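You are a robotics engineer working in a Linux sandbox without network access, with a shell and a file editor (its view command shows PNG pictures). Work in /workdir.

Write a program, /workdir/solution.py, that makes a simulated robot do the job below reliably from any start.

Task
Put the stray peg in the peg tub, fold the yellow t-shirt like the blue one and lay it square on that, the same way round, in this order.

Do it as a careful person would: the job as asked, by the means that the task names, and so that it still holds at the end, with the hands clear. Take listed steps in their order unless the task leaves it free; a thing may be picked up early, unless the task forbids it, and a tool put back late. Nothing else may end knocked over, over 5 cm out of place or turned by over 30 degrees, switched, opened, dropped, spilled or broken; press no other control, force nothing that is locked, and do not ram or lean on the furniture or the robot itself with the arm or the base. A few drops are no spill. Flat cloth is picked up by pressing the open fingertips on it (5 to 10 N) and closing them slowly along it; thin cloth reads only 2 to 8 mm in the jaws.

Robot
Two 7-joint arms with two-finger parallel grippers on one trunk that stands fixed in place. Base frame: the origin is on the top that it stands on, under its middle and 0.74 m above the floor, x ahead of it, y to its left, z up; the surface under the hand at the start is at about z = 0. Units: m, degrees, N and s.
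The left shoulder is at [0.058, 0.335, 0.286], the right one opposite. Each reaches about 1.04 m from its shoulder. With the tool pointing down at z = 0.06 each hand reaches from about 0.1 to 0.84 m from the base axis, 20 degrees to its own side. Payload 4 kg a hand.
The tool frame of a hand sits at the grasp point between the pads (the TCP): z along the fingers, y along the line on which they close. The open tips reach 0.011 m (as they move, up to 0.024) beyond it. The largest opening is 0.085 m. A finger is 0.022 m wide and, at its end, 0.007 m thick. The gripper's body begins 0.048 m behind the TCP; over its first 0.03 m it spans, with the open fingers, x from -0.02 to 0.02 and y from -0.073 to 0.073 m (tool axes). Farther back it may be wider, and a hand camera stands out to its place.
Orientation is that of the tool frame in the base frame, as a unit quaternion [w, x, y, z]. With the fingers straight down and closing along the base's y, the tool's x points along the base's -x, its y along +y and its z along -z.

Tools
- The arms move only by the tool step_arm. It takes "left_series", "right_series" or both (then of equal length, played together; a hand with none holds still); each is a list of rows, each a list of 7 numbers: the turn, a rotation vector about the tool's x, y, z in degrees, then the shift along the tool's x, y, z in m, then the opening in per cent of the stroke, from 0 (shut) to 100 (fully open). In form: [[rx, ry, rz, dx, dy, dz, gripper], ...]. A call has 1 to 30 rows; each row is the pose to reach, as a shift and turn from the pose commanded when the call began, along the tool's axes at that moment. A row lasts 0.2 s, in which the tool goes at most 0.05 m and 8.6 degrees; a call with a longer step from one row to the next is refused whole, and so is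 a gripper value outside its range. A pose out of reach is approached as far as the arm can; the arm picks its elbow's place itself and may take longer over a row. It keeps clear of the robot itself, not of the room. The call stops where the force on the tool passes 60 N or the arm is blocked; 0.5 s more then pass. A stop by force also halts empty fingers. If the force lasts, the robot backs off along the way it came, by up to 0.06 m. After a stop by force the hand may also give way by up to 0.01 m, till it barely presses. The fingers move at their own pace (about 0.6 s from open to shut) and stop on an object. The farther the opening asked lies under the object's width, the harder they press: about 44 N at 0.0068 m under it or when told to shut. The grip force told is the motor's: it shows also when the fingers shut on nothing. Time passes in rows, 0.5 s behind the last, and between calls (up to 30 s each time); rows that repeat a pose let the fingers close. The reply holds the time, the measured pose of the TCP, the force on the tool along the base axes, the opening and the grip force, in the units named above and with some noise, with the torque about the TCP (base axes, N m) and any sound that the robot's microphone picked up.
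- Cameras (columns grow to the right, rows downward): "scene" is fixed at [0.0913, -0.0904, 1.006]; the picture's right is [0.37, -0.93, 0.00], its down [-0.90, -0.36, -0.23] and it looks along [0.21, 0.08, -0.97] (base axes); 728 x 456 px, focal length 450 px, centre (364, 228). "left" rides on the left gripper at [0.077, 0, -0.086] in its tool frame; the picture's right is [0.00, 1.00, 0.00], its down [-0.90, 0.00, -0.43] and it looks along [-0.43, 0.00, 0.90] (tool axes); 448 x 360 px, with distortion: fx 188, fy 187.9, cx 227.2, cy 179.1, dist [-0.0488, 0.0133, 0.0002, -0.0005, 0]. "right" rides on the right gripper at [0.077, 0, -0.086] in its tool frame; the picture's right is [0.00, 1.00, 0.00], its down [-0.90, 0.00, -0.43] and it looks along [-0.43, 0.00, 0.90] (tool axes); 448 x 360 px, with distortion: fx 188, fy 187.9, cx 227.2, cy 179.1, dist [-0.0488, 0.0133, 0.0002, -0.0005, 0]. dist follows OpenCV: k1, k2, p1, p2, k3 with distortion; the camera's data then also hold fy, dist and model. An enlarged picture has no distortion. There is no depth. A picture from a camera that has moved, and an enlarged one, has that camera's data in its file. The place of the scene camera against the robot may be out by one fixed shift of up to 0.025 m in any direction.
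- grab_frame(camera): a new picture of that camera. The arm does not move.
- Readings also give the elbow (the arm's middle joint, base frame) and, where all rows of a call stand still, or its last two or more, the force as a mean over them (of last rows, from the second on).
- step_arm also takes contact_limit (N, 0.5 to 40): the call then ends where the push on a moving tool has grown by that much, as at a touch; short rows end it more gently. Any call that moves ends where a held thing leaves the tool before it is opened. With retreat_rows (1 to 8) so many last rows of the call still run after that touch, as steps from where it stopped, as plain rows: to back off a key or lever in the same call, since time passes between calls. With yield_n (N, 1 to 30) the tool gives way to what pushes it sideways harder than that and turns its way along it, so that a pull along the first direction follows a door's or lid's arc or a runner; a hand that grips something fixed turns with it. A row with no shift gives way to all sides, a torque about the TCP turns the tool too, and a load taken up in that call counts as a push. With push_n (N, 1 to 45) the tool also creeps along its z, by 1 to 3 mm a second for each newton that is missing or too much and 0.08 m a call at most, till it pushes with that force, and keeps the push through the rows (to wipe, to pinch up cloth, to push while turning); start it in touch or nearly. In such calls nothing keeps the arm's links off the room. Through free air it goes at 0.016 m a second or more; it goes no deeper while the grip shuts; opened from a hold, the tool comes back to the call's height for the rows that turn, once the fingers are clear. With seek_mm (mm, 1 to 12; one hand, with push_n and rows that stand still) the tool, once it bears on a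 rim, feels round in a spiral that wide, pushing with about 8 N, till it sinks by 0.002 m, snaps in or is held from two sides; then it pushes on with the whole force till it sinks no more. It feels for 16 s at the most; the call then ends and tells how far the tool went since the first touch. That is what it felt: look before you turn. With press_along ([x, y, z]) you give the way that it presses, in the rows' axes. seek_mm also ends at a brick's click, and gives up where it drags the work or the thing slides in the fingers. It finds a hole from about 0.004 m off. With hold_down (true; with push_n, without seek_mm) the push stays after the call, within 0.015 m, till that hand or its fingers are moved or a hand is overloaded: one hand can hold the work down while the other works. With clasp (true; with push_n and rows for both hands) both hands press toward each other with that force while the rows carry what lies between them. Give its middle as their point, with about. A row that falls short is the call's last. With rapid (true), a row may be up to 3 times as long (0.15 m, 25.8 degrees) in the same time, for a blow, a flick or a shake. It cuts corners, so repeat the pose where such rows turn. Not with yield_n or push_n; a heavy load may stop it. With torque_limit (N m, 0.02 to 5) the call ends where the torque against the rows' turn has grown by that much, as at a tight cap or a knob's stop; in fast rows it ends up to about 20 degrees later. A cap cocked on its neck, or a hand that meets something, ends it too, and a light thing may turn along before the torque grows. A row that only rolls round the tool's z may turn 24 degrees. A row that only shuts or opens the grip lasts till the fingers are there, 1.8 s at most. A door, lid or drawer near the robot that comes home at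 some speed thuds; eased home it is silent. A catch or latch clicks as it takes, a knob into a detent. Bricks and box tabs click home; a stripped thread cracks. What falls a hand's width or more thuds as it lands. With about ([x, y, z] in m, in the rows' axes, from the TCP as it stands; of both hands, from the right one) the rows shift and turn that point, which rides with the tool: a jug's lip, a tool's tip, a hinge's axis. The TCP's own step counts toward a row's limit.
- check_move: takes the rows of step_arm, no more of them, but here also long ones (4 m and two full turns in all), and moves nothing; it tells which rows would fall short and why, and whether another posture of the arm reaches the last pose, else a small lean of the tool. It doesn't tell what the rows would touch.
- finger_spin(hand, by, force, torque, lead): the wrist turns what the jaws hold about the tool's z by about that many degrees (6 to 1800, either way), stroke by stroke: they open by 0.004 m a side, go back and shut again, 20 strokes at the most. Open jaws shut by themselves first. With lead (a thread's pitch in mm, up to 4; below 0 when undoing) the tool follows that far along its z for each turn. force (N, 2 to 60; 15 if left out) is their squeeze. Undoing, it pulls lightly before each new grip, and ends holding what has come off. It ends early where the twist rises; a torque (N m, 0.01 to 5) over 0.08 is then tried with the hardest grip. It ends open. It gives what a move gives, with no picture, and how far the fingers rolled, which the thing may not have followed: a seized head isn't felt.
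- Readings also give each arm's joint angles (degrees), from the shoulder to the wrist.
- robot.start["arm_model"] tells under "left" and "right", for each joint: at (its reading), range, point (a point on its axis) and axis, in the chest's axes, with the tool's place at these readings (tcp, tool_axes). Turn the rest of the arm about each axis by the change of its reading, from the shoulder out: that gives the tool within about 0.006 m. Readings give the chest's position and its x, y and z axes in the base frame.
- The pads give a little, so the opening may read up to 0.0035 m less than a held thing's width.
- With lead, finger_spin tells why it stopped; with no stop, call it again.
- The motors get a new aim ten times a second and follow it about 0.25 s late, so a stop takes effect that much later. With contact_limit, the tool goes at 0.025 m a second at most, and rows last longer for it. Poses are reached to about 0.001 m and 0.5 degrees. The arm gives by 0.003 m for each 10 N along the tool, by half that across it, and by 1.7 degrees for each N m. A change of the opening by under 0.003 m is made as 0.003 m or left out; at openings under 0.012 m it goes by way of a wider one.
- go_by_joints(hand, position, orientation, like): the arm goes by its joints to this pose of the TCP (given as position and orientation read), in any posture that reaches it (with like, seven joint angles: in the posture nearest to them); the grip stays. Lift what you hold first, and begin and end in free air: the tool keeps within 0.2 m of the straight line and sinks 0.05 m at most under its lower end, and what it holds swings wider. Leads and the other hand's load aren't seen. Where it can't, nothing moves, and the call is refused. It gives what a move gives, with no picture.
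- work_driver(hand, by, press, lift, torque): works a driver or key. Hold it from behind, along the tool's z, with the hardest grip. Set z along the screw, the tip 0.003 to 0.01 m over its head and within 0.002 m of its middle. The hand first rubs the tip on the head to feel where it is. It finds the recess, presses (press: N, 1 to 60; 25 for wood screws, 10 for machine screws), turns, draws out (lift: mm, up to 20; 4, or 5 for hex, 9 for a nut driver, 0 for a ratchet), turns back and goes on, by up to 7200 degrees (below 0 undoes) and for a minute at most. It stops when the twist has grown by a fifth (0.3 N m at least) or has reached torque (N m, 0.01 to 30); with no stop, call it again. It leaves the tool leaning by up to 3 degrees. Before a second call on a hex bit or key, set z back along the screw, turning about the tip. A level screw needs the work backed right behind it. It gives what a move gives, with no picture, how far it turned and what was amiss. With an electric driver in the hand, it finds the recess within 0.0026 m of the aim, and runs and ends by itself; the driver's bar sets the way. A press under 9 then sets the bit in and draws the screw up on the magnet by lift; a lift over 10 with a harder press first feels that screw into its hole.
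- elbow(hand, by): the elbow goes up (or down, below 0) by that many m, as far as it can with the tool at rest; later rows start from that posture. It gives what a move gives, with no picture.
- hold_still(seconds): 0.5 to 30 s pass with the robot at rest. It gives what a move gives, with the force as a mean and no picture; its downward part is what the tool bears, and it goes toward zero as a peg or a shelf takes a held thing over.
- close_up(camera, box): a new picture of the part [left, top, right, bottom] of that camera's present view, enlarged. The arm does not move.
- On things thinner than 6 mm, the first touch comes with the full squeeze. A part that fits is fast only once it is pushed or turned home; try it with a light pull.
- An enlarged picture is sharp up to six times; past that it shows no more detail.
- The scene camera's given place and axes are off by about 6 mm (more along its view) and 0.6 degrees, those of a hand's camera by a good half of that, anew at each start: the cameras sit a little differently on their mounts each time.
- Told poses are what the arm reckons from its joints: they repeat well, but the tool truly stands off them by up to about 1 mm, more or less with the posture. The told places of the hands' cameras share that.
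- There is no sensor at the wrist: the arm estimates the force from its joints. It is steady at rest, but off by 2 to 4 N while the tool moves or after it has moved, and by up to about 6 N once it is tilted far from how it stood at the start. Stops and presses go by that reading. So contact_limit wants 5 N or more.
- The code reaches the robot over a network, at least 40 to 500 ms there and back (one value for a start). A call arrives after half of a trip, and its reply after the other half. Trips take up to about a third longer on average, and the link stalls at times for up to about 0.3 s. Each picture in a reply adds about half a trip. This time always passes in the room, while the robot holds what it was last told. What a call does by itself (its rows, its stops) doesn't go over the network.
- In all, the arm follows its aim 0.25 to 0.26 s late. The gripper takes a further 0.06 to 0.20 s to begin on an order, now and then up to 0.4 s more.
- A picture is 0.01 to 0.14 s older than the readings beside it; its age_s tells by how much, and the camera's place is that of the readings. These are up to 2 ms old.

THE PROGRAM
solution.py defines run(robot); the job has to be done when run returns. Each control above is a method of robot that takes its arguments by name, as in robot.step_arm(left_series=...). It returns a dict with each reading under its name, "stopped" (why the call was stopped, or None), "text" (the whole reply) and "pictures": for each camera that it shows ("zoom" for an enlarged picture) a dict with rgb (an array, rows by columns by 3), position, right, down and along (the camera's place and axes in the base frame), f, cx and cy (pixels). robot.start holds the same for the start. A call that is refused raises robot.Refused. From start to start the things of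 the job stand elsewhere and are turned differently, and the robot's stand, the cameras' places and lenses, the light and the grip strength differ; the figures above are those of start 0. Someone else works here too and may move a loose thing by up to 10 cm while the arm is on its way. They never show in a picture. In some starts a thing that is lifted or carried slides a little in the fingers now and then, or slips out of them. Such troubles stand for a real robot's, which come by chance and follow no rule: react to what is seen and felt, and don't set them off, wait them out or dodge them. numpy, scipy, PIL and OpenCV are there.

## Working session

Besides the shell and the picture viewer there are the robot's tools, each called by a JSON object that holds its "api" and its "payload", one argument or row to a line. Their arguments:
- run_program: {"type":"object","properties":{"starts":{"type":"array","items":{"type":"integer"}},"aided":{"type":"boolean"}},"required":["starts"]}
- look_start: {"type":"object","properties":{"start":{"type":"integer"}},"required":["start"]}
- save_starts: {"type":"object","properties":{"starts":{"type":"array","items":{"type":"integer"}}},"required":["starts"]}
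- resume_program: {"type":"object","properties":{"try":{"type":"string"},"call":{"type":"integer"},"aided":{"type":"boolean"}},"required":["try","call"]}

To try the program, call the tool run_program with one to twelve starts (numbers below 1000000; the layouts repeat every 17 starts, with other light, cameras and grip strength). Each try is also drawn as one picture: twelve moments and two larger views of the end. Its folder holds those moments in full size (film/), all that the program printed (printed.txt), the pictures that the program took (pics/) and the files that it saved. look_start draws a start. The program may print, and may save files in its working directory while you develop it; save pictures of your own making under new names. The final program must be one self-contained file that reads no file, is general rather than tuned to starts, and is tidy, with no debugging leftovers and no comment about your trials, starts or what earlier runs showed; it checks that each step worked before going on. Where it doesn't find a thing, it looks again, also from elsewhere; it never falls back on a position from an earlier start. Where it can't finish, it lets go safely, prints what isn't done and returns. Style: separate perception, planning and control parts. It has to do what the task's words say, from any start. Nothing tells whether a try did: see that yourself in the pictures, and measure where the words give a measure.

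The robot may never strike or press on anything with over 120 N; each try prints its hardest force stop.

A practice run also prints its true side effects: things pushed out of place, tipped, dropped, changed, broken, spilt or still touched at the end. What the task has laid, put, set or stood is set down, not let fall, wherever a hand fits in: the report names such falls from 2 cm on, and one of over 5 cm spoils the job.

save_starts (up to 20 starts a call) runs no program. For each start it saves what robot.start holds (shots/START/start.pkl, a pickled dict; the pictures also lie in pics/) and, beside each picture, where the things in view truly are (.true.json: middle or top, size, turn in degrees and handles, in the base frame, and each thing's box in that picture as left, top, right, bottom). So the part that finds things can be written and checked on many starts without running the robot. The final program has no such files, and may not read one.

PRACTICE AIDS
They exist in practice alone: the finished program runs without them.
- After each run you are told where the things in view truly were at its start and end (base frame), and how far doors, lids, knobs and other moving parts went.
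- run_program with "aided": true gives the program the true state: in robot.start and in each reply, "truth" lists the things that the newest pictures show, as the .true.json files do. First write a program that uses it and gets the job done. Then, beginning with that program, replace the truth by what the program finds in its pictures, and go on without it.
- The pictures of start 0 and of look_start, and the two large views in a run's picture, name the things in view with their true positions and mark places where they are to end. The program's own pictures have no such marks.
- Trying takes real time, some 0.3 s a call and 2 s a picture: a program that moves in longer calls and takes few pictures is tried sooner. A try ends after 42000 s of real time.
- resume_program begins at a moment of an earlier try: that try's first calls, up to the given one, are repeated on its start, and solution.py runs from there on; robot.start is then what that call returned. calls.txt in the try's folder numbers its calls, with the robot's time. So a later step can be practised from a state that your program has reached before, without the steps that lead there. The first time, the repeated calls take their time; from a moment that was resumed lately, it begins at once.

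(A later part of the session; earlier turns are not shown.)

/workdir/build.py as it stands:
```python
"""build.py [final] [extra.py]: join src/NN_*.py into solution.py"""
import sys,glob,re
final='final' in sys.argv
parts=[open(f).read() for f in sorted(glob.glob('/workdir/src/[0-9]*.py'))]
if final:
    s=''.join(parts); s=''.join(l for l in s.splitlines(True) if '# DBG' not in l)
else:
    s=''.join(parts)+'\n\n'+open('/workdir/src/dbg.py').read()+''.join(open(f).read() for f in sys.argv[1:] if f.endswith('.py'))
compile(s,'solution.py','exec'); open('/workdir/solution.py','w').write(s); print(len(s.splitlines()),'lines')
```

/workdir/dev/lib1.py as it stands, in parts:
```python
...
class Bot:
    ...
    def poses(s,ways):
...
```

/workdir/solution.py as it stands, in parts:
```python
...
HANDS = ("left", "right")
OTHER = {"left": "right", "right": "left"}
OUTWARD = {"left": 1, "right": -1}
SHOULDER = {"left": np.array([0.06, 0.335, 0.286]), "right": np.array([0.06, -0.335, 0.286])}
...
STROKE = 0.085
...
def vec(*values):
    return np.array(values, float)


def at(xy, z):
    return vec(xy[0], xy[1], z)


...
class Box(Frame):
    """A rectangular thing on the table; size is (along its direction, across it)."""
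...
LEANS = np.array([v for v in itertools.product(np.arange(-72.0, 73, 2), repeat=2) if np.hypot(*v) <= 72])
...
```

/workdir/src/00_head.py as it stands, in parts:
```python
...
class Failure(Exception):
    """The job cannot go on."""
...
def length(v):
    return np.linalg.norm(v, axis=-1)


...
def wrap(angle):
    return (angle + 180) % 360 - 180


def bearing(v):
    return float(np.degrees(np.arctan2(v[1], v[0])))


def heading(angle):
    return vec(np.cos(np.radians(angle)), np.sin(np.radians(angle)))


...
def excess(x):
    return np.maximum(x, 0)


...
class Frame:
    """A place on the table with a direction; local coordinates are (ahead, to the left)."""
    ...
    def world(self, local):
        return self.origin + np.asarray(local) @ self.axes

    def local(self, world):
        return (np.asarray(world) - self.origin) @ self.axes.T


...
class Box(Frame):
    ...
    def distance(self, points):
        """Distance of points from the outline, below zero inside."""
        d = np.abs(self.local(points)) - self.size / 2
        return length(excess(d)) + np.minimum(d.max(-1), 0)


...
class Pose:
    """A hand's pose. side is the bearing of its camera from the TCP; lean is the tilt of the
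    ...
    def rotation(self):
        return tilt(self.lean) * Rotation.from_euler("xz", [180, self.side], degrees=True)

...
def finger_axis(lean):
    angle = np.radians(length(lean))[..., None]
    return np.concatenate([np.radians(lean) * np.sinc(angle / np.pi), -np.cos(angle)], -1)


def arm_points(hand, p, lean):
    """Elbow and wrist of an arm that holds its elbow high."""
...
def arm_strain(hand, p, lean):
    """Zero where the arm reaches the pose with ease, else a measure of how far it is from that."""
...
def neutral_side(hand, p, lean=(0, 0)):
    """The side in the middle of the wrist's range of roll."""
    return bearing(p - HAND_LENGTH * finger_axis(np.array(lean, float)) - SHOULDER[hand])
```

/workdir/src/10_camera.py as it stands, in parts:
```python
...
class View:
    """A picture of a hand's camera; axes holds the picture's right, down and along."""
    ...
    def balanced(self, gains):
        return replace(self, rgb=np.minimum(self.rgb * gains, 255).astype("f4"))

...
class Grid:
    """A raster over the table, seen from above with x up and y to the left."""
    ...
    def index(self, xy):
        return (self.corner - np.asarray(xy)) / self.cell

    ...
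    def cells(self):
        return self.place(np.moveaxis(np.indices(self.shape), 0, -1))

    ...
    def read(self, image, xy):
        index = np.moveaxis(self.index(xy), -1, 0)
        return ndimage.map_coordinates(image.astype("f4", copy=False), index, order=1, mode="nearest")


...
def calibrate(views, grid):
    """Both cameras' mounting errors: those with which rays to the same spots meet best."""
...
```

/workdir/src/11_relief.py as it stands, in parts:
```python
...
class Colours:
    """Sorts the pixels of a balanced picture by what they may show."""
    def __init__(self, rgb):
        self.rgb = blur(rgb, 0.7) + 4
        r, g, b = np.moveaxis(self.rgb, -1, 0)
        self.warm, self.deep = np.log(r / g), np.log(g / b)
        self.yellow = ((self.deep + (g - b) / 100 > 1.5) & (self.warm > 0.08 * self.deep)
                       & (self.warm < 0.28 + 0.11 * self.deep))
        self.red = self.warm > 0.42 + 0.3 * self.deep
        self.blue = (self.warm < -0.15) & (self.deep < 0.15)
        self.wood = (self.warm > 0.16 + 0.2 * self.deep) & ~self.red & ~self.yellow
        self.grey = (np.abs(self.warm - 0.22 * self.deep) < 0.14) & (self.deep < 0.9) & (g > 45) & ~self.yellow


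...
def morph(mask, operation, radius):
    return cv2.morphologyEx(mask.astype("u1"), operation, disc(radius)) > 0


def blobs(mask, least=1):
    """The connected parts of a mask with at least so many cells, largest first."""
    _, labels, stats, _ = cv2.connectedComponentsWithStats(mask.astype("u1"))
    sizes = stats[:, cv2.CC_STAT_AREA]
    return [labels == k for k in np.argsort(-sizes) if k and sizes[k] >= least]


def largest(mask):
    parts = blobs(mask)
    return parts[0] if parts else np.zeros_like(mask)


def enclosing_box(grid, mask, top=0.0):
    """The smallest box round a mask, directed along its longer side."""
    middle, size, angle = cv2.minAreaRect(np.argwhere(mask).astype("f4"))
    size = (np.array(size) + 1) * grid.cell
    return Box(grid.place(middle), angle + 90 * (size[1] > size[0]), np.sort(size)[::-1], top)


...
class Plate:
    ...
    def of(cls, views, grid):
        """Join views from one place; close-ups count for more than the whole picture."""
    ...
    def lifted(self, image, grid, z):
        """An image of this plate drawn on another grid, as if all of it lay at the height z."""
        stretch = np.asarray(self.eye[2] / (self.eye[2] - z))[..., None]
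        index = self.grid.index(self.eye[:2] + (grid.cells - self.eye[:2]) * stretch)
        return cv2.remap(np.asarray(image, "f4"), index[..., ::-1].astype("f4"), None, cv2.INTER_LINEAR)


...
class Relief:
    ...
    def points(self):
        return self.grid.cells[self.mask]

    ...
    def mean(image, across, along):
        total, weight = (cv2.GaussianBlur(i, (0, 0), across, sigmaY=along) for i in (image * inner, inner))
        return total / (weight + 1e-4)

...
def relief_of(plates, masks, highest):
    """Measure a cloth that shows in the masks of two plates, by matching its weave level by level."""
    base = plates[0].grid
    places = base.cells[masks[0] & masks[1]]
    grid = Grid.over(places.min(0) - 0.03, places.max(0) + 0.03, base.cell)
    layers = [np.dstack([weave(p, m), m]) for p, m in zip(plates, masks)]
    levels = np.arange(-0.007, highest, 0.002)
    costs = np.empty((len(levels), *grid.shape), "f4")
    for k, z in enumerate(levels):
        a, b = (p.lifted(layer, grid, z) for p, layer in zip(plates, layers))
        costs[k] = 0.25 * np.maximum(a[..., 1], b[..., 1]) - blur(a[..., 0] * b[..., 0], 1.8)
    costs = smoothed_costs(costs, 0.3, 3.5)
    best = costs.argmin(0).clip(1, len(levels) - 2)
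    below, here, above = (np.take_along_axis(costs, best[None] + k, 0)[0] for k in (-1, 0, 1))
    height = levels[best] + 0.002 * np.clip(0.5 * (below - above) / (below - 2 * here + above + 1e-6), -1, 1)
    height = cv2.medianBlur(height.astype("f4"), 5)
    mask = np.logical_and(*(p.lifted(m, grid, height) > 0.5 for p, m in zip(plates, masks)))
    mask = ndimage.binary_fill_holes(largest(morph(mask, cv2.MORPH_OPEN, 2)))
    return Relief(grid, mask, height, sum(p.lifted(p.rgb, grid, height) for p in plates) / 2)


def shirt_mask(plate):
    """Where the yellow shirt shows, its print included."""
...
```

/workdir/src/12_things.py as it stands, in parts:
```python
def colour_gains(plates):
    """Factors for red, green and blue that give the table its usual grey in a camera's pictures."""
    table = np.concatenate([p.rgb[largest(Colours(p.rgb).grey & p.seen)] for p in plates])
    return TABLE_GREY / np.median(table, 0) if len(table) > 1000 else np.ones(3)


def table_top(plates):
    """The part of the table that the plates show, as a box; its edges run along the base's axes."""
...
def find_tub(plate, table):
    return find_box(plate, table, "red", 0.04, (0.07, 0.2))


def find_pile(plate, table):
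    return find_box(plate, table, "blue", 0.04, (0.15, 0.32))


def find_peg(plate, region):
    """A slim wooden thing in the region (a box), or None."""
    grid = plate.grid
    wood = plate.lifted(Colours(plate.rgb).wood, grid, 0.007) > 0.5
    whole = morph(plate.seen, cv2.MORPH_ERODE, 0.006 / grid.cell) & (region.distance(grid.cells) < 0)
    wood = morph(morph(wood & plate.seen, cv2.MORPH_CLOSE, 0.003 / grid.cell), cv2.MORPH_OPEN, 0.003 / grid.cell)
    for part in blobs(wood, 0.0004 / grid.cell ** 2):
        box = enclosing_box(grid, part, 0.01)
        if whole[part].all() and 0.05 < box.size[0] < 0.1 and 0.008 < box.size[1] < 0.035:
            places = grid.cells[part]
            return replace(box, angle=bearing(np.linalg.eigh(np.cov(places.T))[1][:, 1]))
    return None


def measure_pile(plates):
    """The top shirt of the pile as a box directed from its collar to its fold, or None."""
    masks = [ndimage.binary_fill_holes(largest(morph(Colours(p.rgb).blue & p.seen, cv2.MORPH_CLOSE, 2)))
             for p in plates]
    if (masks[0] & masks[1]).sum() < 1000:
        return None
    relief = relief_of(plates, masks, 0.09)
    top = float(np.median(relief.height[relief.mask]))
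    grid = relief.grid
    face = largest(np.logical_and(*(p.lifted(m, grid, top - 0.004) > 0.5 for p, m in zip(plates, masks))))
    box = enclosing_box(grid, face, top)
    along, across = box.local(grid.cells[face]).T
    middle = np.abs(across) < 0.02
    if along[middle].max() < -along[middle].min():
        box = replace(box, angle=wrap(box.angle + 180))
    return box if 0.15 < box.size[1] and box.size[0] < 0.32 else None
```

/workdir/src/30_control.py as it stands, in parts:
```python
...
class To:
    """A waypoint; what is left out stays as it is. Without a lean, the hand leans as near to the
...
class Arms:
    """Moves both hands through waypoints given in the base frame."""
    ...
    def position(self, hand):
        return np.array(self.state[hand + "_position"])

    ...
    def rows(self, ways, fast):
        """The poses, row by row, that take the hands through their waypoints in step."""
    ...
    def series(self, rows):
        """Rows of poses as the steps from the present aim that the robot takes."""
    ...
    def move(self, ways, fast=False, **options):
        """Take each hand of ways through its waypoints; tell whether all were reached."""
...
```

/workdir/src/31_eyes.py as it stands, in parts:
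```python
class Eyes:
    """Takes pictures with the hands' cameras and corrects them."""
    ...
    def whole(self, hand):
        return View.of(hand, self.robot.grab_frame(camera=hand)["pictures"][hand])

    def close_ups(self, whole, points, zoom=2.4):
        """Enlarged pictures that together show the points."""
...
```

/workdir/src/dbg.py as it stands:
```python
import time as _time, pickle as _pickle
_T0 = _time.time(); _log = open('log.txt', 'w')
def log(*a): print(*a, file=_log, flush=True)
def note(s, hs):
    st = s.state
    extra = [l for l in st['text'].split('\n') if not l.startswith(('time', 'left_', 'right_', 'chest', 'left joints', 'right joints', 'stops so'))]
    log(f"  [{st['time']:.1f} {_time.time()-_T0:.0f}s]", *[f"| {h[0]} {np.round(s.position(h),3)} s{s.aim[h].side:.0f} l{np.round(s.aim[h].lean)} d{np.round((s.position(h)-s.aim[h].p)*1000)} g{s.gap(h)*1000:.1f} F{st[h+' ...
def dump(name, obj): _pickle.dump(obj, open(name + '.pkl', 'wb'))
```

View /workdir/pics/a.png

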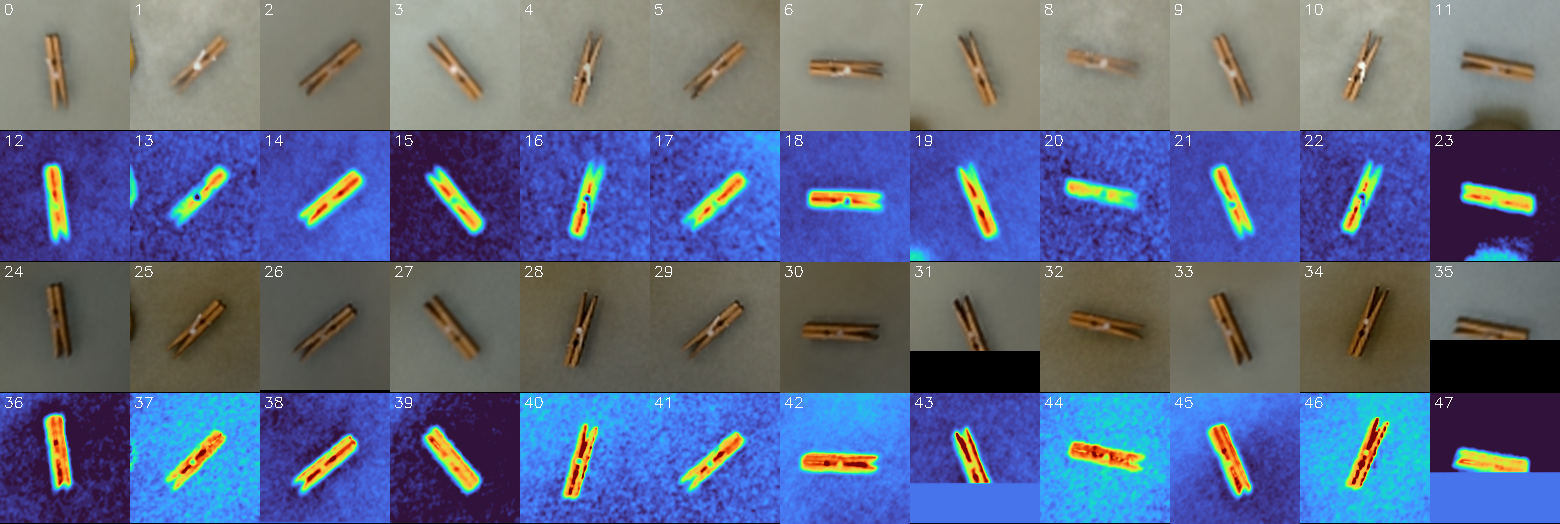

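```bash
cd /workdir/src && python3 - <<'E'
p='12_things.py'; s=open(p).read()
a=s.index('def find_peg'); b=s.index('def measure_pile')
s=s[:a]+'''def slim_thing(grid, mask, allowed):
    """A peg-shaped part of a mask that lies wholly where it is allowed to, as a box, or None."""
    mask = morph(morph(mask, cv2.MORPH_CLOSE, 0.003 / grid.cell), cv2.MORPH_OPEN, 0.003 / grid.cell)
    for part in blobs(mask, 0.0005 / grid.cell ** 2):
        box = enclosing_box(grid, part, 0.01)
        fills = part.sum() * grid.cell ** 2 > 0.6 * box.size.prod()
        if fills and allowed[part].all() and 0.055 < box.size[0] < 0.1 and 0.008 < box.size[1] < 0.032:
            return replace(box, angle=bearing(np.linalg.eigh(np.cov(grid.cells[part].T))[1][:, 1]))
    return None


def find_peg(plate, table):
    """The wooden peg, where it lies on the table or on cloth, or None."""
    grid, colours = plate.grid, Colours(plate.rgb)
    tone = np.where(plate.seen, colours.warm - 0.2 * colours.deep, 0)
    around = cv2.medianBlur(np.clip(tone * 400 + 100, 0, 255).astype("u1"), int(0.03 / grid.cell) * 2 + 1)
    wood = (tone > np.maximum((around - 100.0) / 400 + 0.07, 0.04)) & ~colours.red
    other = morph(morph(colours.red, cv2.MORPH_OPEN, 0.003 / grid.cell), cv2.MORPH_DILATE, 0.005 / grid.cell)
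    allowed = morph(plate.seen, cv2.MORPH_ERODE, 0.005 / grid.cell) & (table.distance(grid.cells) < 0) & ~other
    return slim_thing(grid, plate.lifted(wood, grid, 0.007) > 0.5, allowed)


def peg_in_tub(plate, tub):
    """Whether something peg-shaped, yellower than the tub, lies in it."""
    grid, colours = plate.grid, Colours(plate.rgb)
    inside = tub.distance(grid.cells) < -0.004
    tone = plate.lifted(colours.warm - 0.6 * colours.deep, grid, 0.012)
    return slim_thing(grid, inside & (tone < np.median(tone[inside]) - 0.15), inside) is not None


'''+s[b:]
s=s.replace('''    return box if 0.15 < box.size[1] and box.size[0] < 0.32 else None''','''    whole = all(morph(p.seen, cv2.MORPH_ERODE, 3)[m].all() for p, m in zip(plates, masks))
    return box if whole and 0.15 < box.size[1] and box.size[0] < 0.32 else None''')
open(p,'w').write(s)
p='11_relief.py'; s=open(p).read()
s=s.replace('''        self.wood = (self.warm > 0.16 + 0.2 * self.deep) & ~self.red & ~self.yellow
''','').replace("0.25 * np.maximum(a","0.15 * np.maximum(a")
open(p,'w').write(s)
E
cat > 20_reach.py <<'E'


# ======================================================================================
# Planning: where the hands fit
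# ======================================================================================

POLE = Box(vec(0.015, 0), 0.0, vec(0.13, 0.09))
POLE_RADIUS = 0.04
HAND_BALLS = np.array([[0, 0.025, -0.015, 0.02], [0, -0.025, -0.015, 0.02], [0, 0.045, -0.065, 0.028],
                       [0, -0.045, -0.065, 0.028], [0.078, 0, -0.092, 0.028], [0, 0, -0.12, 0.045],
                       [0, 0, -0.18, 0.047], [0, 0, -0.24, 0.05], [0, 0, -0.3, 0.053]])
ROLL_RANGE = 158


@dataclass
class Layout:
    """What stands on the table and has to be kept clear of."""
    table: Box
    tub: Box
    pile: Box

    @property
    def edge(self):
        return self.table.origin[0] + self.table.size[0] / 2

    def from_things(self, points):
        return np.minimum(self.tub.distance(points), self.pile.distance(points))

    def from_robot(self, points):
        stands = [length(points - SHOULDER[h][:2]) - 0.06 for h in HANDS]
        return np.minimum.reduce([POLE.distance(points), *stands])


def balls(hand, pose):
    """Centres and radii of balls that cover a hand and its forearm."""
    elbow, wrist = arm_points(hand, pose.p, pose.lean)
    forearm = np.linspace(wrist, elbow, 5)[1:]
    return (np.vstack([pose.p + pose.rotation.apply(HAND_BALLS[:, :3]), forearm]),
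            np.r_[HAND_BALLS[:, 3], np.full(len(forearm), 0.055)])


def room_between(poses):
    """The distance between the two arms at these poses."""
    (a, radii_a), (b, radii_b) = (balls(h, poses[h]) for h in HANDS)
    return (length(a[:, None] - b) - radii_a[:, None] - radii_b).min()


def awkwardness(hand, pose):
    """Zero for a pose that suits the arm and is clear of the robot's stands; about 1 where it fails."""
    centres, radii = balls(hand, pose)
    low = centres[:, 2] - radii < SHOULDER[hand][2] + 0.06
    pole = (length(centres[:, :2]) - POLE_RADIUS - radii).min()
    stand = (length(centres[low, :2] - SHOULDER[hand][:2]) - 0.055 - radii[low]).min(initial=1)
    roll = abs(pose.side - neutral_side(hand, pose.p, pose.lean))
    return float(arm_strain(hand, pose.p, pose.lean) / 4 + excess(0.02 - min(pole, stand)) / 0.025
                 + excess(roll - ROLL_RANGE + 12) / 12)


def grasp_poses(hand, p, closing, gap):
    """Both ways to stand at p with the fingers closing along a bearing, as upright as the arm allows."""
    across, along = heading(closing + 90), heading(closing)
    cost = length(LEANS) / 60 + np.abs(LEANS @ along) / 15 + arm_strain(hand, p, LEANS)
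    cost = cost + excess(0.125 - length(p[:2] - 0.15 * finger_axis(LEANS)[:, :2])) * 60
    lean = LEANS[np.argmin(cost)]
    neutral = neutral_side(hand, p, lean)
    return [Pose(p, neutral + wrap(bearing(way * across) - neutral), lean, gap) for way in (1, -1)]
E
cat > 40_job.py <<'E'


# ======================================================================================
# The job
# ======================================================================================

WHOLE_TABLE = Grid.over((0.0, -0.8), (0.8, 0.9), 0.003)
LOOK_HEIGHT, LOOK_SPACING = 0.5, 0.15
TIP_ON_TABLE = 0.0235


class Job:
    def __init__(self, robot):
        self.arms, self.eyes = Arms(robot), Eyes(robot)
        self.start_views = [View.of(h, robot.start["pictures"][h]) for h in HANDS]
        self.layout = None

    # ---- looking ---------------------------------------------------------------------

    def rise(self):
        """Take hands that are near the table straight up."""
        low = {h: [To(p=at(a.p, 0.16), wish=a.lean)] for h, a in self.arms.aim.items() if a.p[2] < 0.15}
        if low:
            self.arms.move(low, fast=True)

    def watch(self, spot):
        """Hold both cameras side by side over a spot; returns their whole views."""
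        self.rise()
        ways = {h: [To(p=vec(spot[0] - 0.02, spot[1] + OUTWARD[h] * LOOK_SPACING, LOOK_HEIGHT), side=0,
                       wish=(8, 0), gap=STROKE), To()] for h in HANDS}
        self.arms.move(ways, fast=True)
        return [self.eyes.whole(h) for h in HANDS]

    def survey(self):
        """Calibrate the cameras, and find the table's edges, the tub and the pile."""
        arms, eyes = self.arms, self.eyes
        arms.move({h: [To(p=vec(0.36, 0.05 + 0.2 * OUTWARD[h], 0.42), side=90 * np.sign(arms.aim[h].side),
                          gap=STROKE), To()] for h in HANDS}, fast=True)
        views = self.start_views + [eyes.whole(h) for h in HANDS] + self.watch((0.4, 0.1))
        eyes.gains = {h: colour_gains([eyes.plate([v], WHOLE_TABLE) for v in views if v.hand == h]) for h in HANDS}
        close = []
        for view in views[-2:]:
            shirt = WHOLE_TABLE.points()[shirt_mask(eyes.plate([view], WHOLE_TABLE))]
            close += eyes.close_ups(view, shirt) if len(shirt) else []
        eyes.mounting = calibrate([v.balanced(eyes.gains[v.hand]) for v in views + close],
                                  Grid.over((0.1, -0.35), (0.66, 0.65), 0.0015))
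        plates = [eyes.plate([v], WHOLE_TABLE) for v in views]
        self.layout = Layout(table_top(plates), None, None)
        self.note_things(plates)
        for spot in ((0.35, -0.1), (0.35, 0.3), (0.25, 0.0), (0.5, 0.1)):
            if self.layout.tub is None or self.layout.pile is None:
                self.note_things([eyes.plate([v], WHOLE_TABLE) for v in self.watch(spot)])
        if self.layout.tub is None or self.layout.pile is None:
            raise Failure("the tub or the pile was not found")
        log('layout', self.layout)  # DBG

    def note_things(self, plates):
        """Bring the places of the tub and the pile up to date, each from the best view of it."""
        for name, find in (("tub", find_tub), ("pile", find_pile)):
            found = [(length(box.origin - p.eye[:2]), k, box) for k, p in enumerate(plates)
                     for box in [find(p, self.layout.table)] if box is not None]
            if found:
                setattr(self.layout, name, min(found)[2])

    def plate_near(self, hand, spot, reach=0.16):
        """A fine top view round a spot, from where the hand is."""
        grid = Grid.over(spot - reach, spot + reach, 0.001)
        return self.eyes.plate([self.eyes.whole(hand)], grid)

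    def stand_aside(self, hand):
        """Waypoints that take a hand out of the other one's way."""
        return [To(p=vec(0.36, {"left": 0.5, "right": -0.27}[hand], 0.42), side=0)]

    # ---- the peg ---------------------------------------------------------------------

    def search_peg(self):
        """The peg's box where it lies about, or None if it is in the tub."""
        fine = Grid.over((0.0, -0.6), (0.7, 0.7), 0.0015)
        for spot in ((0.33, -0.03), (0.22, -0.05), (0.45, -0.1), (0.3, 0.25), (0.3, -0.15)):
            views = self.watch(spot)
            self.note_things([self.eyes.plate([v], WHOLE_TABLE) for v in views])
            for view in views[::-1]:
                below = np.array([at(view.position[:2] + d, 0) for d in itertools.product((-0.33, 0.27), (-0.3, 0.3))])
                plate = self.eyes.plate([view] + self.eyes.close_ups(view, below, 1.0), fine)
                peg = find_peg(plate, self.layout.table)
                if peg is not None or peg_in_tub(plate, self.layout.tub):
                    return peg
        raise Failure("the peg was not found")

    def pick_peg(self, hand, peg):
        """Go over the peg, aim anew till it lies where it was seen, and take it; tell if it is held."""
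        arms = self.arms
        for _ in range(4):
            ways = grasp_poses(hand, at(peg.origin, 0.026), peg.angle + 90, 0.036)
            grasp = min(ways, key=lambda q: awkwardness(hand, q) + abs(q.side - arms.aim[hand].side) / 500)
            log('peg', peg, grasp, awkwardness(hand, grasp))  # DBG
            over = grasp.p - 0.135 * finger_axis(grasp.lean)
            arms.move({hand: [To(p=over, side=grasp.side, wish=grasp.lean, gap=STROKE), To()],
                       OTHER[hand]: self.stand_aside(OTHER[hand])}, fast=True)
            aimed, peg = peg, find_peg(self.plate_near(hand, peg.origin), self.layout.table)
            if peg is None:
                return False
            if length(peg.origin - aimed.origin) < 0.012 and abs(wrap(2 * (peg.angle - aimed.angle))) < 16:
                break
        else:
            return False
        slant = abs(finger_axis(grasp.lean)[:2] @ heading(peg.angle + 90))
        place = at(peg.origin, 0.026 + slant * grasp.gap / 3)
        side = grasp.side + wrap(2 * (peg.angle - grasp.side)) / 2
        arms.move({hand: [To(p=place - 0.04 * finger_axis(grasp.lean), side=side, lean=grasp.lean, gap=grasp.gap, rows=4),
                          To(p=place, lean=grasp.lean, rows=3), To(gap=0, rows=4)]})
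        return self.holds_peg(hand)

    def holds_peg(self, hand):
        return 0.005 < self.arms.gap(hand) < 0.025

    def set_peg_in_tub(self, hand):
        """Carry the held peg over the tub's middle and lower it till it touches."""
        arms = self.arms
        height, tub = arms.aim[hand].p[2], self.layout.tub
        if not arms.move({hand: [To(p=at(arms.aim[hand].p, 0.11), wish=arms.aim[hand].lean)]}):
            return
        for _ in range(4):
            ways = grasp_poses(hand, at(tub.origin, height), tub.angle + 90, 0.0)
            goal = min(ways, key=lambda q: awkwardness(hand, q) + abs(q.side - arms.aim[hand].side) / 500)
            if not arms.move({hand: [To(p=at(tub.origin, 0.13), side=goal.side, lean=goal.lean), To()]}):
                return
            aimed, tub = tub, find_tub_below(self.plate_near(hand, tub.origin, 0.22), tub)
            log('tub', tub)  # DBG
            if tub is None:
                tub = self.look_for_tub(hand, aimed)
            elif length(tub.origin - aimed.origin) < 0.012 and abs(wrap(2 * (tub.angle - aimed.angle))) < 24:
                break
        self.layout.tub = tub
        if self.holds_peg(hand) and arms.move({hand: [To(p=at(tub.origin, height + 0.016), lean=goal.lean)]}):
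            arms.move({hand: [To(p=at(tub.origin, height - 0.002), lean=goal.lean, rows=4)]}, contact_limit=6)
            arms.move({hand: [To(p=arms.aim[hand].p + vec(0, 0, 0.001), lean=goal.lean, gap=0.028, rows=3),
                              To(p=at(tub.origin, 0.1), lean=goal.lean)]})

    def look_for_tub(self, hand, tub):
        """Look from higher up for a tub that is no longer where it was."""
        self.arms.move({hand: [To(p=at(tub.origin, 0.36)), To()]})
        return find_tub(self.eyes.plate([self.eyes.whole(hand)], WHOLE_TABLE), self.layout.table) or tub

    def stow_peg(self):
        for _ in range(6):
            peg = self.search_peg()
            if peg is None:
                return
            hand = "right" if peg.origin[1] + self.layout.tub.origin[1] < 0.3 else "left"
            if self.pick_peg(hand, peg):
                self.set_peg_in_tub(hand)
            self.let_go(hand)
        raise Failure("the peg could not be put in the tub")

    def let_go(self, hand):
        """Open a hand, having first lowered to the table whatever it still holds."""
        aim = self.arms.aim[hand]
        if aim.gap == 0:
            if self.arms.gap(hand) > 0.0008 and aim.p[2] > 0.035:
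                self.arms.move({hand: [To(p=at(aim.p, 0.08), wish=aim.lean)]})
                self.arms.move({hand: [To(p=at(aim.p, 0.028), wish=aim.lean)]}, contact_limit=6)
            self.arms.move({hand: [To(gap=0.028, rows=3)]})
E
python3 - <<'E'
p='/workdir/src/12_things.py'; s=open(p).read()
s=s.replace('''def find_pile(''','''def find_tub_below(plate, known):
    """The tub seen from close above, where the fingers may hide a part of it, or None."""
    grid = plate.grid
    red = plate.lifted(Colours(plate.rgb).red & plate.seen, grid, known.top) > 0.5
    red = largest(morph(ndimage.binary_fill_holes(morph(red, cv2.MORPH_CLOSE, 8)), cv2.MORPH_OPEN, 6))
    if red.sum() * grid.cell ** 2 < 0.55 * known.size.prod():
        return None
    box = enclosing_box(grid, red, known.top)
    hidden = morph(plate.lifted(plate.seen, grid, known.top) < 0.5, cv2.MORPH_DILATE, 4) & red
    options = []
    for angle in (box.angle, box.angle + 90):
        frame = Frame(box.origin, angle)
        extent = np.ptp(frame.local(grid.cells[red]), axis=0)
        toward = frame.local(grid.cells[hidden]).mean(0) if hidden.any() else np.zeros(2)
        missing = (known.size - extent) * (np.abs(toward) > 0.25 * extent)
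        misfit = np.abs(known.size - extent - excess(missing)).max() + 0.1 * excess(missing).sum()
        options.append((misfit, angle, frame.world(np.sign(toward) * excess(missing) / 2)))
    misfit, angle, origin = min(options, key=lambda option: option[0])
    return Box(origin, angle, known.size, known.top) if misfit < 0.022 else None


def find_pile(''')
open(p,'w').write(s)
E
cat > ../dev/s2.py <<'E'
def run(robot):
    job=Job(robot); job.survey()
    A=job.arms
    for x in (0.12,0.10,0.08,0.06):
        log(x,[robot.check_move(**A.series(A.rows({'right':[To(p=vec(0.25,-0.005,0.026),side=sd,lean=(0,0),gap=0.036,step=2),To(p=vec(x,-0.005,0.026),lean=(0,0),step=2)]},True)))['text'][:130] for sd in (0,90)])
    job.stow_peg()
    log('done')
E
cd ..; python3 build.py dev/s2.py
```

```text
940 lines
```

{"api": "run_program", "payload": {
  "starts": [11,24,15,12,2,30]
}}

```text
start 11: the program crashed; ended at 77 s after 63 calls; force stops 0; side effects: none; picture: runs/020_start11/film.png
truly, at the start (base frame, m): stray peg middle [0.104, -0.005, 0.005], turned -100.0 degrees; peg tub top [0.346, -0.099, 0.004], turned -102.0 degrees; yellow t-shirt middle [0.315, 0.164, 0.022], its own corners (two of the hem, then the upper outer ends) [[0.367, 0.159, 0.005], [0.347, 0.155, 0.002], [0.292, 0.228, 0.001], [0.381, 0.069, 0.001]], the middle of its top edge [0.259, 0.132, 0.002], 23% lying open; peg tub middle [0.346, -0.099, 0.02], turned -102.0 degrees; folded blue t-shirt middle [0.324, 0.459, 0.031], turned 118.0 degrees; folded green t-shirt middle [0.322, 0.471, 0.01], turned 116.0 degrees
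truly, at the end (base frame, m): stray peg middle [0.101, -0.005, 0.005], turned -100.0 degrees; peg tub top [0.346, -0.099, 0.004], turned -102.0 degrees; yellow t-shirt middle [0.315, 0.164, 0.022], its own corners (two of the hem, then the upper outer ends) [[0.367, 0.159, 0.005], [0.347, 0.155, 0.002], [0.292, 0.228, 0.001], [0.381, 0.069, 0.001]], the middle of its top edge [0.259, 0.132, 0.002], 23% lying open; peg tub middle [0.346, -0.099, 0.02], turned -102.0 degrees; folded blue t-shirt middle [0.324, 0.459, 0.031], turned 118.0 degrees; folded green t-shirt middle [0.322, 0.471, 0.01], turned 116.0 degrees
Traceback (most recent call last):
  File "solution.py", line 939, in run
    job.stow_peg()
    ~~~~~~~~~~~~^^
  File "solution.py", line 914, in stow_peg
    raise Failure("the peg could not be put in the tub")
<run_path>.Failure: the peg could not be put in the tub

start 24: the program ran to its end; ended at 62 s after 56 calls; force stops 0; side effects: none; picture: runs/020_start24/film.png
truly, at the start (base frame, m): stray peg middle [0.114, -0.088, 0.005], turned -159.0 degrees; peg tub top [0.327, -0.102, 0.004], turned 55.0 degrees; yellow t-shirt middle [0.331, 0.202, 0.022], its own corners (two of the hem, then the upper outer ends) [[0.382, 0.216, 0.005], [0.364, 0.204, 0.002], [0.286, 0.253, 0.001], [0.427, 0.137, 0.001]], the middle of its top edge [0.29, 0.151, 0.002], 23% lying open; peg tub middle [0.327, -0.102, 0.02], turned 55.0 degrees; folded blue t-shirt middle [0.312, 0.512, 0.031], turned 87.0 degrees; folded green t-shirt middle [0.314, 0.523, 0.01], turned 84.0 degrees
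truly, at the end (base frame, m): stray peg middle [0.331, -0.096, 0.009], turned -126.0 degrees; peg tub top [0.327, -0.102, 0.004], turned 55.0 degrees; yellow t-shirt middle [0.331, 0.202, 0.022], its own corners (two of the hem, then the upper outer ends) [[0.382, 0.216, 0.005], [0.364, 0.204, 0.002], [0.286, 0.253, 0.001], [0.427, 0.137, 0.001]], the middle of its top edge [0.29, 0.151, 0.002], 23% lying open

start 15: the program ran to its end; ended at 38 s after 35 calls; force stops 0; side effects: none; picture: runs/020_start15/film.png
truly, at the start (base frame, m): stray peg middle [0.281, -0.307, 0.005], turned 38.0 degrees; peg tub top [0.486, -0.406, 0.004], turned 90.0 degrees; yellow t-shirt middle [0.376, -0.072, 0.022], its own corners (two of the hem, then the upper outer ends) [[0.428, -0.071, 0.005], [0.408, -0.078, 0.002], [0.345, -0.012, 0.001], [0.451, -0.16, 0.001]], the middle of its top edge [0.323, -0.111, 0.002], 23% lying open; peg tub middle [0.486, -0.406, 0.02], turned 90.0 degrees
truly, at the end (base frame, m): stray peg middle [0.485, -0.408, 0.009], turned 90.0 degrees; peg tub top [0.486, -0.406, 0.004], turned 90.0 degrees; yellow t-shirt middle [0.376, -0.072, 0.022], its own corners (two of the hem, then the upper outer ends) [[0.428, -0.071, 0.005], [0.408, -0.078, 0.002], [0.345, -0.012, 0.001], [0.451, -0.16, 0.001]], the middle of its top edge [0.323, -0.111, 0.002], 23% lying open

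start 12: the program ran to its end; ended at 40 s after 36 calls; force stops 0; side effects: none; picture: runs/020_start12/film.png
truly, at the start (base frame, m): stray peg middle [0.337, -0.089, 0.005], turned 159.0 degrees; peg tub top [0.538, -0.273, 0.004], turned 118.0 degrees; yellow t-shirt middle [0.424, 0.048, 0.022], its own corners (two of the hem, then the upper outer ends) [[0.476, 0.047, 0.005], [0.456, 0.041, 0.002], [0.395, 0.11, 0.001], [0.496, -0.042, 0.001]], the middle of its top edge [0.37, 0.012, 0.002], 23% lying open; peg tub middle [0.538, -0.273, 0.02], turned 118.0 degrees; folded blue t-shirt middle [0.44, 0.259, 0.031], turned 108.0 degrees
truly, at the end (base frame, m): stray peg middle [0.54, -0.275, 0.009], turned 119.0 degrees; peg tub top [0.538, -0.273, 0.004], turned 118.0 degrees; yellow t-shirt middle [0.424, 0.048, 0.022], its own corners (two of the hem, then the upper outer ends) [[0.476, 0.047, 0.005], [0.456, 0.041, 0.002], [0.395, 0.11, 0.001], [0.496, -0.042, 0.001]], the middle of its top edge [0.37, 0.012, 0.002], 23% lying open

start 2: the program ran to its end; ended at 41 s after 39 calls; force stops 0; side effects: none; picture: runs/020_start2/film.png
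truly, at the start (base frame, m): stray peg middle [0.154, -0.113, 0.005], turned -50.0 degrees; peg tub top [0.451, -0.191, 0.004], turned 109.0 degrees; yellow t-shirt middle [0.387, 0.171, 0.022], its own corners (two of the hem, then the upper outer ends) [[0.439, 0.171, 0.005], [0.419, 0.165, 0.002], [0.356, 0.232, 0.001], [0.461, 0.083, 0.001]], the middle of its top edge [0.334, 0.132, 0.002], 22% lying open; peg tub middle [0.451, -0.191, 0.02], turned 109.0 degrees; folded blue t-shirt middle [0.283, 0.395, 0.031], turned 105.0 degrees; folded green t-shirt middle [0.281, 0.397, 0.01], turned 102.0 degrees
truly, at the end (base frame, m): stray peg middle [0.448, -0.181, 0.009], turned -71.0 degrees; peg tub top [0.451, -0.191, 0.004], turned 109.0 degrees; yellow t-shirt middle [0.387, 0.171, 0.022], its own corners (two of the hem, then the upper outer ends) [[0.439, 0.171, 0.005], [0.419, 0.165, 0.002], [0.356, 0.232, 0.001], [0.461, 0.083, 0.001]], the middle of its top edge [0.334, 0.132, 0.002], 22% lying open

start 30: the program ran to its end; ended at 37 s after 40 calls; force stops 0; side effects: none; picture: runs/020_start30/film.png
truly, at the start (base frame, m): stray peg middle [0.368, -0.135, 0.005], turned 58.0 degrees; peg tub top [0.406, -0.301, 0.004], turned 75.0 degrees; yellow t-shirt middle [0.422, 0.146, 0.022], its own corners (two of the hem, then the upper outer ends) [[0.47, 0.167, 0.005], [0.455, 0.153, 0.002], [0.371, 0.191, 0.001], [0.526, 0.095, 0.001]], the middle of its top edge [0.389, 0.09, 0.002], 23% lying open; peg tub middle [0.406, -0.301, 0.02], turned 75.0 degrees
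truly, at the end (base frame, m): stray peg middle [0.401, -0.306, 0.009], turned 75.0 degrees; peg tub top [0.406, -0.301, 0.004], turned 75.0 degrees; yellow t-shirt middle [0.422, 0.146, 0.022], its own corners (two of the hem, then the upper outer ends) [[0.47, 0.167, 0.005], [0.455, 0.153, 0.002], [0.371, 0.191, 0.001], [0.526, 0.095, 0.001]], the middle of its top edge [0.389, 0.09, 0.002], 23% lying open
```

```bash
cd /workdir; wc -l src/*; sed 's/calib \[.*\] \[/calib [/' runs/020_start11/log.txt | cut -c1-330 | head -34; echo; grep -v '^0\.' runs/020_start24/log.txt | sed 's/calib \[.*\] \[/calib [/' | cut -c1-230 | tail -32
```

```text
  160 src/00_head.py
  135 src/10_camera.py
  165 src/11_relief.py
  109 src/12_things.py
   66 src/20_reach.py
   93 src/30_control.py
   32 src/31_eyes.py
  163 src/40_job.py
    8 src/dbg.py
  931 total
  [3.7 3s] | l [0.36  0.249 0.421] s-90 l[0. 0.] d[ 0. -1.  1.] g85.2 F[-2.1, 0.9, 0.0] | r [ 0.36 -0.15  0.42] s90 l[0. 0.] d[-0. -0. -0.] g85.2 F[-1.5, -0.1, -1.9]
  [7.2 6s] | l [0.38 0.25 0.5 ] s0 l[8. 0.] d[ 0.  0. -1.] g85.2 F[-0.4, 0.6, 0.4] | r [ 0.38  -0.049  0.5  ] s0 l[8. 0.] d[0. 1. 0.] g85.2 F[-3.5, -0.7, -0.4]
calib [-0.1 -0.  -0.  -0.3 -0.2  0.1  0.1 -0.7 -0.4 -0.1 -0.5  0.7] inl 285 585 0.0016013214227441248
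layout Layout(table=Box(origin=array([ 0.2165, -0.0015]), angle=0.0, size=array([0.633, 1.437]), top=0.0), tub=Box(origin=array([ 0.347 , -0.0975]), angle=np.float64(77.47119140625), size=array([0.13283289, 0.09346001]), top=0.04), pile=Box(origin=array([0.32886153, 0.45699229]), angle=np.float64(29.744882583618164), size=array(
0.12 ['every row is in reach', 'every row is in reach']
0.1 ['every row is in reach', "right hand would fall short: row 6 (row 6: the arm would meet the robot's body; short by 0.011 m and 0.0 degrees; no clear posture"]
0.08 ['every row is in reach', "right hand would fall short: row 6 (row 6: the arm would meet the robot's body; short by 0.032 m and 0.0 degrees; no clear posture"]
0.06 ["right hand would fall short: row 2 (row 2: the arm would meet the robot's body; short by 0.01 m and 0.0 degrees; no clear posture ", "right hand would fall short: row 6 (row 6: the arm would meet the robot's body; short by 0.052 m and 0.0 degrees; no clear posture"]
  [15.2 20s] | l [0.31 0.12 0.5 ] s0 l[8. 0.] d[-0. -1. -0.] g85.2 F[-1.8, 2.2, 1.8] | r [ 0.31 -0.18  0.5 ] s0 l[8. 0.] d[0. 0. 0.] g85.2 F[-1.4, 0.1, -2.4]
peg Box(origin=array([0.27056499, 0.15254504]), angle=102.76413845939061, size=array([0.07638262, 0.0286529 ]), top=0.01) Pose(p=array([0.27056499, 0.15254504, 0.026     ]), side=-77.2358615406094, lean=array([0., 0.]), gap=0.036) 0.0
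  [20.2 24s] | r [0.27  0.152 0.161] s-77 l[0. 0.] d[-0. -0.  0.] g85.2 F[-2.2, 0.0, -2.2] | l [0.36  0.499 0.42 ] s0 l[0. 0.] d[ 0. -1. -0.] g85.2 F[-0.7, 0.4, 1.0]
  [24.1 28s] | l [0.31  0.121 0.5  ] s0 l[8. 0.] d[ 0.  1. -0.] g85.2 F[-2.4, 0.3, 2.0] | r [ 0.31 -0.18  0.5 ] s0 l[8. 0.] d[ 0. -0.  0.] g85.2 F[-3.2, -1.3, -1.6]
peg Box(origin=array([0.2706851 , 0.15255928]), angle=101.95070264100605, size=array([0.07628517, 0.0285902 ]), top=0.01) Pose(p=array([0.2706851 , 0.15255928, 0.026     ]), side=-78.04929735899398, lean=array([0., 0.]), gap=0.036) 0.0
  [29.1 33s] | r [0.27  0.153 0.161] s-78 l[0. 0.] d[-0.  0.  0.] g85.2 F[-1.2, 0.1, -3.7] | l [0.36  0.499 0.421] s0 l[0. 0.] d[ 0. -1.  1.] g85.2 F[-0.2, 0.4, 1.5]
  [33.0 36s] | l [0.31 0.12 0.5 ] s0 l[8. 0.] d[ 0.  0. -0.] g85.2 F[-0.9, 1.7, 1.7] | r [ 0.31 -0.18  0.5 ] s0 l[8. 0.] d[-0.  0. -0.] g85.2 F[-3.6, 0.2, -0.5]
peg Box(origin=array([0.27122055, 0.15338234]), angle=102.39212084242077, size=array([0.07479892, 0.02987377]), top=0.01) Pose(p=array([0.27122055, 0.15338234, 0.026     ]), side=-77.60787915757922, lean=array([0., 0.]), gap=0.036) 0.0
  [38.1 41s] | r [0.271 0.153 0.161] s-78 l[0. 0.] d[ 0.  0. -0.] g85.2 F[-2.2, -0.3, -0.4] | l [0.36  0.499 0.42 ] s0 l[0. 0.] d[ 1. -1.  0.] g85.2 F[-1.5, 1.3, 0.8]
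  [41.9 44s] | l [0.311 0.12  0.5  ] s0 l[8. 0.] d[1. 0. 0.] g85.2 F[-0.1, 2.2, 1.9] | r [ 0.311 -0.18   0.501] s0 l[8. 0.] d[1. 0. 1.] g85.2 F[-2.0, -0.5, -2.7]
  [45.3 48s] | l [0.26  0.109 0.502] s-0 l[ 8. -0.] d[0. 0. 0.] g85.2 F[-7.2, -2.2, 2.5] | r [ 0.267 -0.185  0.499] s-0 l[4. 5.] d[0. 0. 0.] g85.2 F[-2.7, 0.9, -2.8] 
    >> ['the right upper arm leant on something, up to 75 N', 'stopped in row 2 (right hand): the arm was blocked (upper arm on something outside); the commanded pose is now the measured one'] [[-14.7, -5.5, -58.7, 73.4, 0.8, 103.5, -43.5], [93.6, -17.4, 37.8, 81.7, 11.4, 104.9, -53.2]]
peg Box(origin=array([ 0.10529774, -0.00597911]), angle=80.17599396772123, size=array([0.07527187, 0.02131153]), top=0.01) Pose(p=array([ 0.10529774, -0.00597911,  0.026     ]), side=80.17599396772124, lean=array([ -4., -22.]), gap=0.036) 0.7045318699445443
  [50.3 53s] | r [0.117 0.044 0.151] s80 l[ -4. -22.] d[ 2. -0. -0.] g85.2 F[-1.9, -1.1, 0.3] | l [0.362 0.502 0.418] s0 l[0. 0.] d[ 2.  2. -2.] g85.2 F[0.0, 2.0, 2.2] 
    >> ['the right upper arm leant on something, up to 5 N'] [[91.8, 36.2, 17.3, 92.0, -8.8, 75.7, 8.1], [-31.0, 4.6, -1.3, 81.3, 0.1, 94.0, 29.5]]
  [52.7 55s] | r [ 0.11  -0.001  0.048] s80 l[ -4. -22.] d[0. 0. 0.] g35.7 F[-1.7, -0.2, -0.2] 
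    >> ["right hand out of reach, approached as far as the arm can: row 6 (row 6: the arm would meet the robot's body; short by 0.01 m and 0.0 degrees)"] [[91.4, 42.4, 15.7, 105.9, -11.7, 56.0, 10.9]]
  [54.2 57s] | r [ 0.11  -0.001  0.08 ] s80 l[ -4. -22.] d[ 0.  0. -0.] g0.0 F[-1.7, -0.4, -0.5]
  [57.2 59s] | r [ 0.11  -0.001  0.036] s80 l[ -4. -22.] d[0. 0. 0.] g0.0 F[-1.4, -0.3, 0.0] 
    >> ["stopped in row 2 (right hand): the force on the tool changed by as much as was asked; the commanded pose now lies on the row's line, as far along as the tool got"] [[91.3, 43.8, 15.6, 106.2, -12.3, 54.4, 11.4]]
  [59.0 60s] | r [ 0.109 -0.001  0.036] s80 l[ -4. -22.] d[-0.  0.  0.] g27.9 F[-1.5, -0.4, -1.1]
  [60.1 61s] | r [ 0.109 -0.002  0.161] s80 l[ -4. -22.] d[-1. -0.  1.] g27.9 F[-1.6, 0.1, -1.2]
  [63.4 63s] | l [0.314 0.123 0.498] s0 l[8. 0.] d[ 4.  3. -2.] g85.2 F[-1.2, 1.9, 2.1] | r [ 0.309 -0.18   0.5  ] s0 l[8. 0.] d[-1. -1. -0.] g85.2 F[-3.6, 0.9, -1.7]
peg Box(origin=array([0.27154231, 0.15266145]), angle=102.52832937298143, size=array([0.07610689, 0.02977992]), top=0.01) Pose(p=array([0.27154231, 0.15266145, 0.026     ]), side=-77.4716706270186, lean=array([0., 0.]), gap=0.036) 0.0
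  [68.2 68s] | r [0.271 0.153 0.161] s-77 l[0. 0.] d[-1. -0.  0.] g85.2 F[-2.1, -0.6, -1.2] | l [0.361 0.502 0.418] s0 l[0. 0.] d[ 1.  2. -2.] g85.2 F[-1.4, -1.4, 0.3]
  [71.8 71s] | l [0.314 0.123 0.497] s0 l[8. 0.] d[ 4.  3. -3.] g85.2 F[-0.8, 1.4, 0.1] | r [ 0.31 -0.18  0.5 ] s0 l[8. 0.] d[-1. -0. -0.] g85.2 F[-3.3, -1.1, -2.0]

    >> ['the right upper arm leant on something, up to 16 N'] [[47.7, -0.5, 2.3, 71.9, 5.9, 102.9, -43.9], [85.6, -9.1, 39.1, 77.6, 11.9, 103.8, -42.9]]
  [28.0 34s] | l [0.298 0.119 0.5  ] s0 l[ 8. -0.] d[0. 0. 0.] g85.3 F[-3.3, -0.1, 0.6] | r [ 0.3   -0.18   0.498] s-0 l[7. 1.] d[0. 0. 0.] g85.3 F[-2.9, -1.0, -0.4] 
    >> ['the right upper arm leant on something, up to 37 N', 'hardest press of base, trunk or arm so far: 33 N', 'stopped in row 1 (right hand): the arm was blocked (upper arm on something outside); the commanded pose is now the 
peg Box(origin=array([ 0.11366068, -0.09011804]), angle=-158.65104024606265, size=array([0.07412359, 0.02145763]), top=0.01) Pose(p=array([ 0.11366068, -0.09011804,  0.026     ]), side=21.34895975393735, lean=array([-14.,  -6.]), 
  [32.7 38s] | r [ 0.146 -0.074  0.156] s21 l[-14.  -6.] d[-0.  2. -0.] g85.3 F[-1.4, -1.0, -0.3] | l [0.36 0.5  0.42] s0 l[0. 0.] d[ 0. -0.  0.] g85.3 F[-2.2, -1.1, -0.6] 
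    >> ['hardest press of base, trunk or arm so far: 33 N'] [[86.6, 17.8, 32.4, 122.6, -20.5, 57.3, -20.0], [14.5, 4.3, 49.1, 82.6, -3.1, 94.5, 34.0]]
  [36.8 42s] | r [ 0.114 -0.088  0.026] s22 l[-14.  -6.] d[0. 2. 0.] g11.9 F[-2.1, -0.6, 3.9] 
    >> ['hardest press of base, trunk or arm so far: 33 N'] [[78.8, 35.3, 19.2, 134.2, -42.1, 31.5, -0.3]]
  [38.1 43s] | r [ 0.114 -0.087  0.11 ] s22 l[-14.  -6.] d[ 0.  2. -1.] g11.9 F[-0.9, -0.8, -1.4] 
    >> ['hardest press of base, trunk or arm so far: 33 N'] [[87.0, 21.5, 28.5, 130.5, -26.8, 46.4, -16.2]]
  [40.0 46s] | r [ 0.329 -0.103  0.13 ] s54 l[-2. -2.] d[ 1.  1. -0.] g11.9 F[-0.5, -0.9, -1.0] 
    >> ['hardest press of base, trunk or arm so far: 33 N'] [[62.2, 23.7, 28.8, 117.2, -14.7, 45.6, 29.6]]
tub Box(origin=array([ 0.3275024 , -0.10148966]), angle=np.float64(54.65989303588867), size=array([0.13447608, 0.09541687]), top=0.04)
  [41.8 48s] | r [ 0.328 -0.101  0.042] s54 l[-2. -2.] d[-0.  1. -0.] g11.9 F[-4.1, -2.4, -0.7] 
    >> ['hardest press of base, trunk or arm so far: 33 N'] [[56.7, 34.9, 22.2, 121.8, -24.6, 30.5, 38.3]]
  [43.2 50s] | r [ 0.328 -0.1    0.037] s54 l[-2. -2.] d[0. 0. 0.] g11.9 F[-1.8, -0.2, -0.4] 
    >> ['hardest press of base, trunk or arm so far: 33 N', "stopped in row 3 (right hand): the force on the tool changed by as much as was asked; the commanded pose now lies on the row's line, as far along as the tool got"] [[56.
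  [45.1 51s] | r [ 0.327 -0.102  0.101] s54 l[-2. -2.] d[-0. -1.  1.] g28.4 F[-3.8, -0.7, -1.2] 
    >> ['hardest press of base, trunk or arm so far: 33 N'] [[60.4, 26.9, 27.0, 119.4, -18.0, 40.3, 32.7]]
  [46.9 52s] | r [ 0.328 -0.102  0.16 ] s54 l[-2. -2.] d[ 1. -1.  0.] g28.4 F[-1.1, -0.4, -0.3] 
    >> ['hardest press of base, trunk or arm so far: 33 N'] [[63.2, 20.1, 29.7, 114.9, -12.1, 50.9, 27.5]]
  [50.0 55s] | l [0.312 0.12  0.498] s0 l[8. 0.] d[ 2.  0. -2.] g85.3 F[-3.7, -0.4, 1.5] | r [ 0.31  -0.181  0.5  ] s0 l[8. 0.] d[ 1. -1.  0.] g85.3 F[-2.3, -0.3, -2.2] 
    >> ['hardest press of base, trunk or arm so far: 33 N'] [[43.6, -0.1, -1.4, 71.9, 5.9, 102.8, -43.8], [65.8, -7.2, 24.6, 77.5, 8.5, 102.8, -38.9]]
peg Box(origin=array([0.295  , 0.42775]), angle=178.76229500556383, size=array([0.0765, 0.018 ]), top=0.01) Pose(p=array([0.295  , 0.42775, 0.026  ]), side=-1.2377049944361573, lean=array([-10.,   0.]), gap=0.036) 0.0
  [54.9 59s] | l [0.319 0.429 0.159] s-1 l[-10.   0.] d[1. 1. 0.] g85.3 F[-1.6, 0.8, 1.9] | r [ 0.36  -0.271  0.421] s0 l[0. 0.] d[ 1. -1.  1.] g85.3 F[-3.1, 1.1, -1.7] 
    >> ['hardest press of base, trunk or arm so far: 33 N'] [[11.0, 16.7, 35.7, 122.2, -7.0, 53.4, 29.8], [54.9, -2.7, 41.9, 87.7, 1.9, 94.4, -12.7]]
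peg Box(origin=array([0.36139726, 0.28352393]), angle=-160.778823158287, size=array([0.05963762, 0.01247003]), top=0.01) Pose(p=array([0.36139726, 0.28352393, 0.026     ]), side=19.221176841712996, lean=array([-6., -2.]), gap=0.03
  [57.8 61s] | l [0.376 0.29  0.159] s19 l[-6. -2.] d[ 0.  2. -1.] g85.3 F[-2.5, -0.2, 1.5] | r [ 0.36  -0.271  0.421] s0 l[0. 0.] d[ 1. -1.  1.] g85.3 F[-3.2, 1.1, -1.7] 
    >> ['hardest press of base, trunk or arm so far: 33 N'] [[30.5, 18.7, 32.6, 118.1, -14.4, 53.0, -8.9], [54.9, -2.7, 41.9, 87.7, 1.9, 94.4, -12.7]]
  [60.4 64s] | l [0.311 0.12  0.499] s0 l[8. 0.] d[ 1.  0. -1.] g85.3 F[-1.1, 1.0, -0.3] | r [ 0.31 -0.18  0.5 ] s0 l[8. 0.] d[ 0. -0.  0.] g85.3 F[-2.6, 0.1, -0.6] 
    >> ['hardest press of base, trunk or arm so far: 33 N'] [[56.8, -0.5, 11.4, 72.2, 6.2, 102.9, -44.1], [63.3, -7.0, 22.6, 77.3, 8.2, 102.8, -38.5]]
done
```

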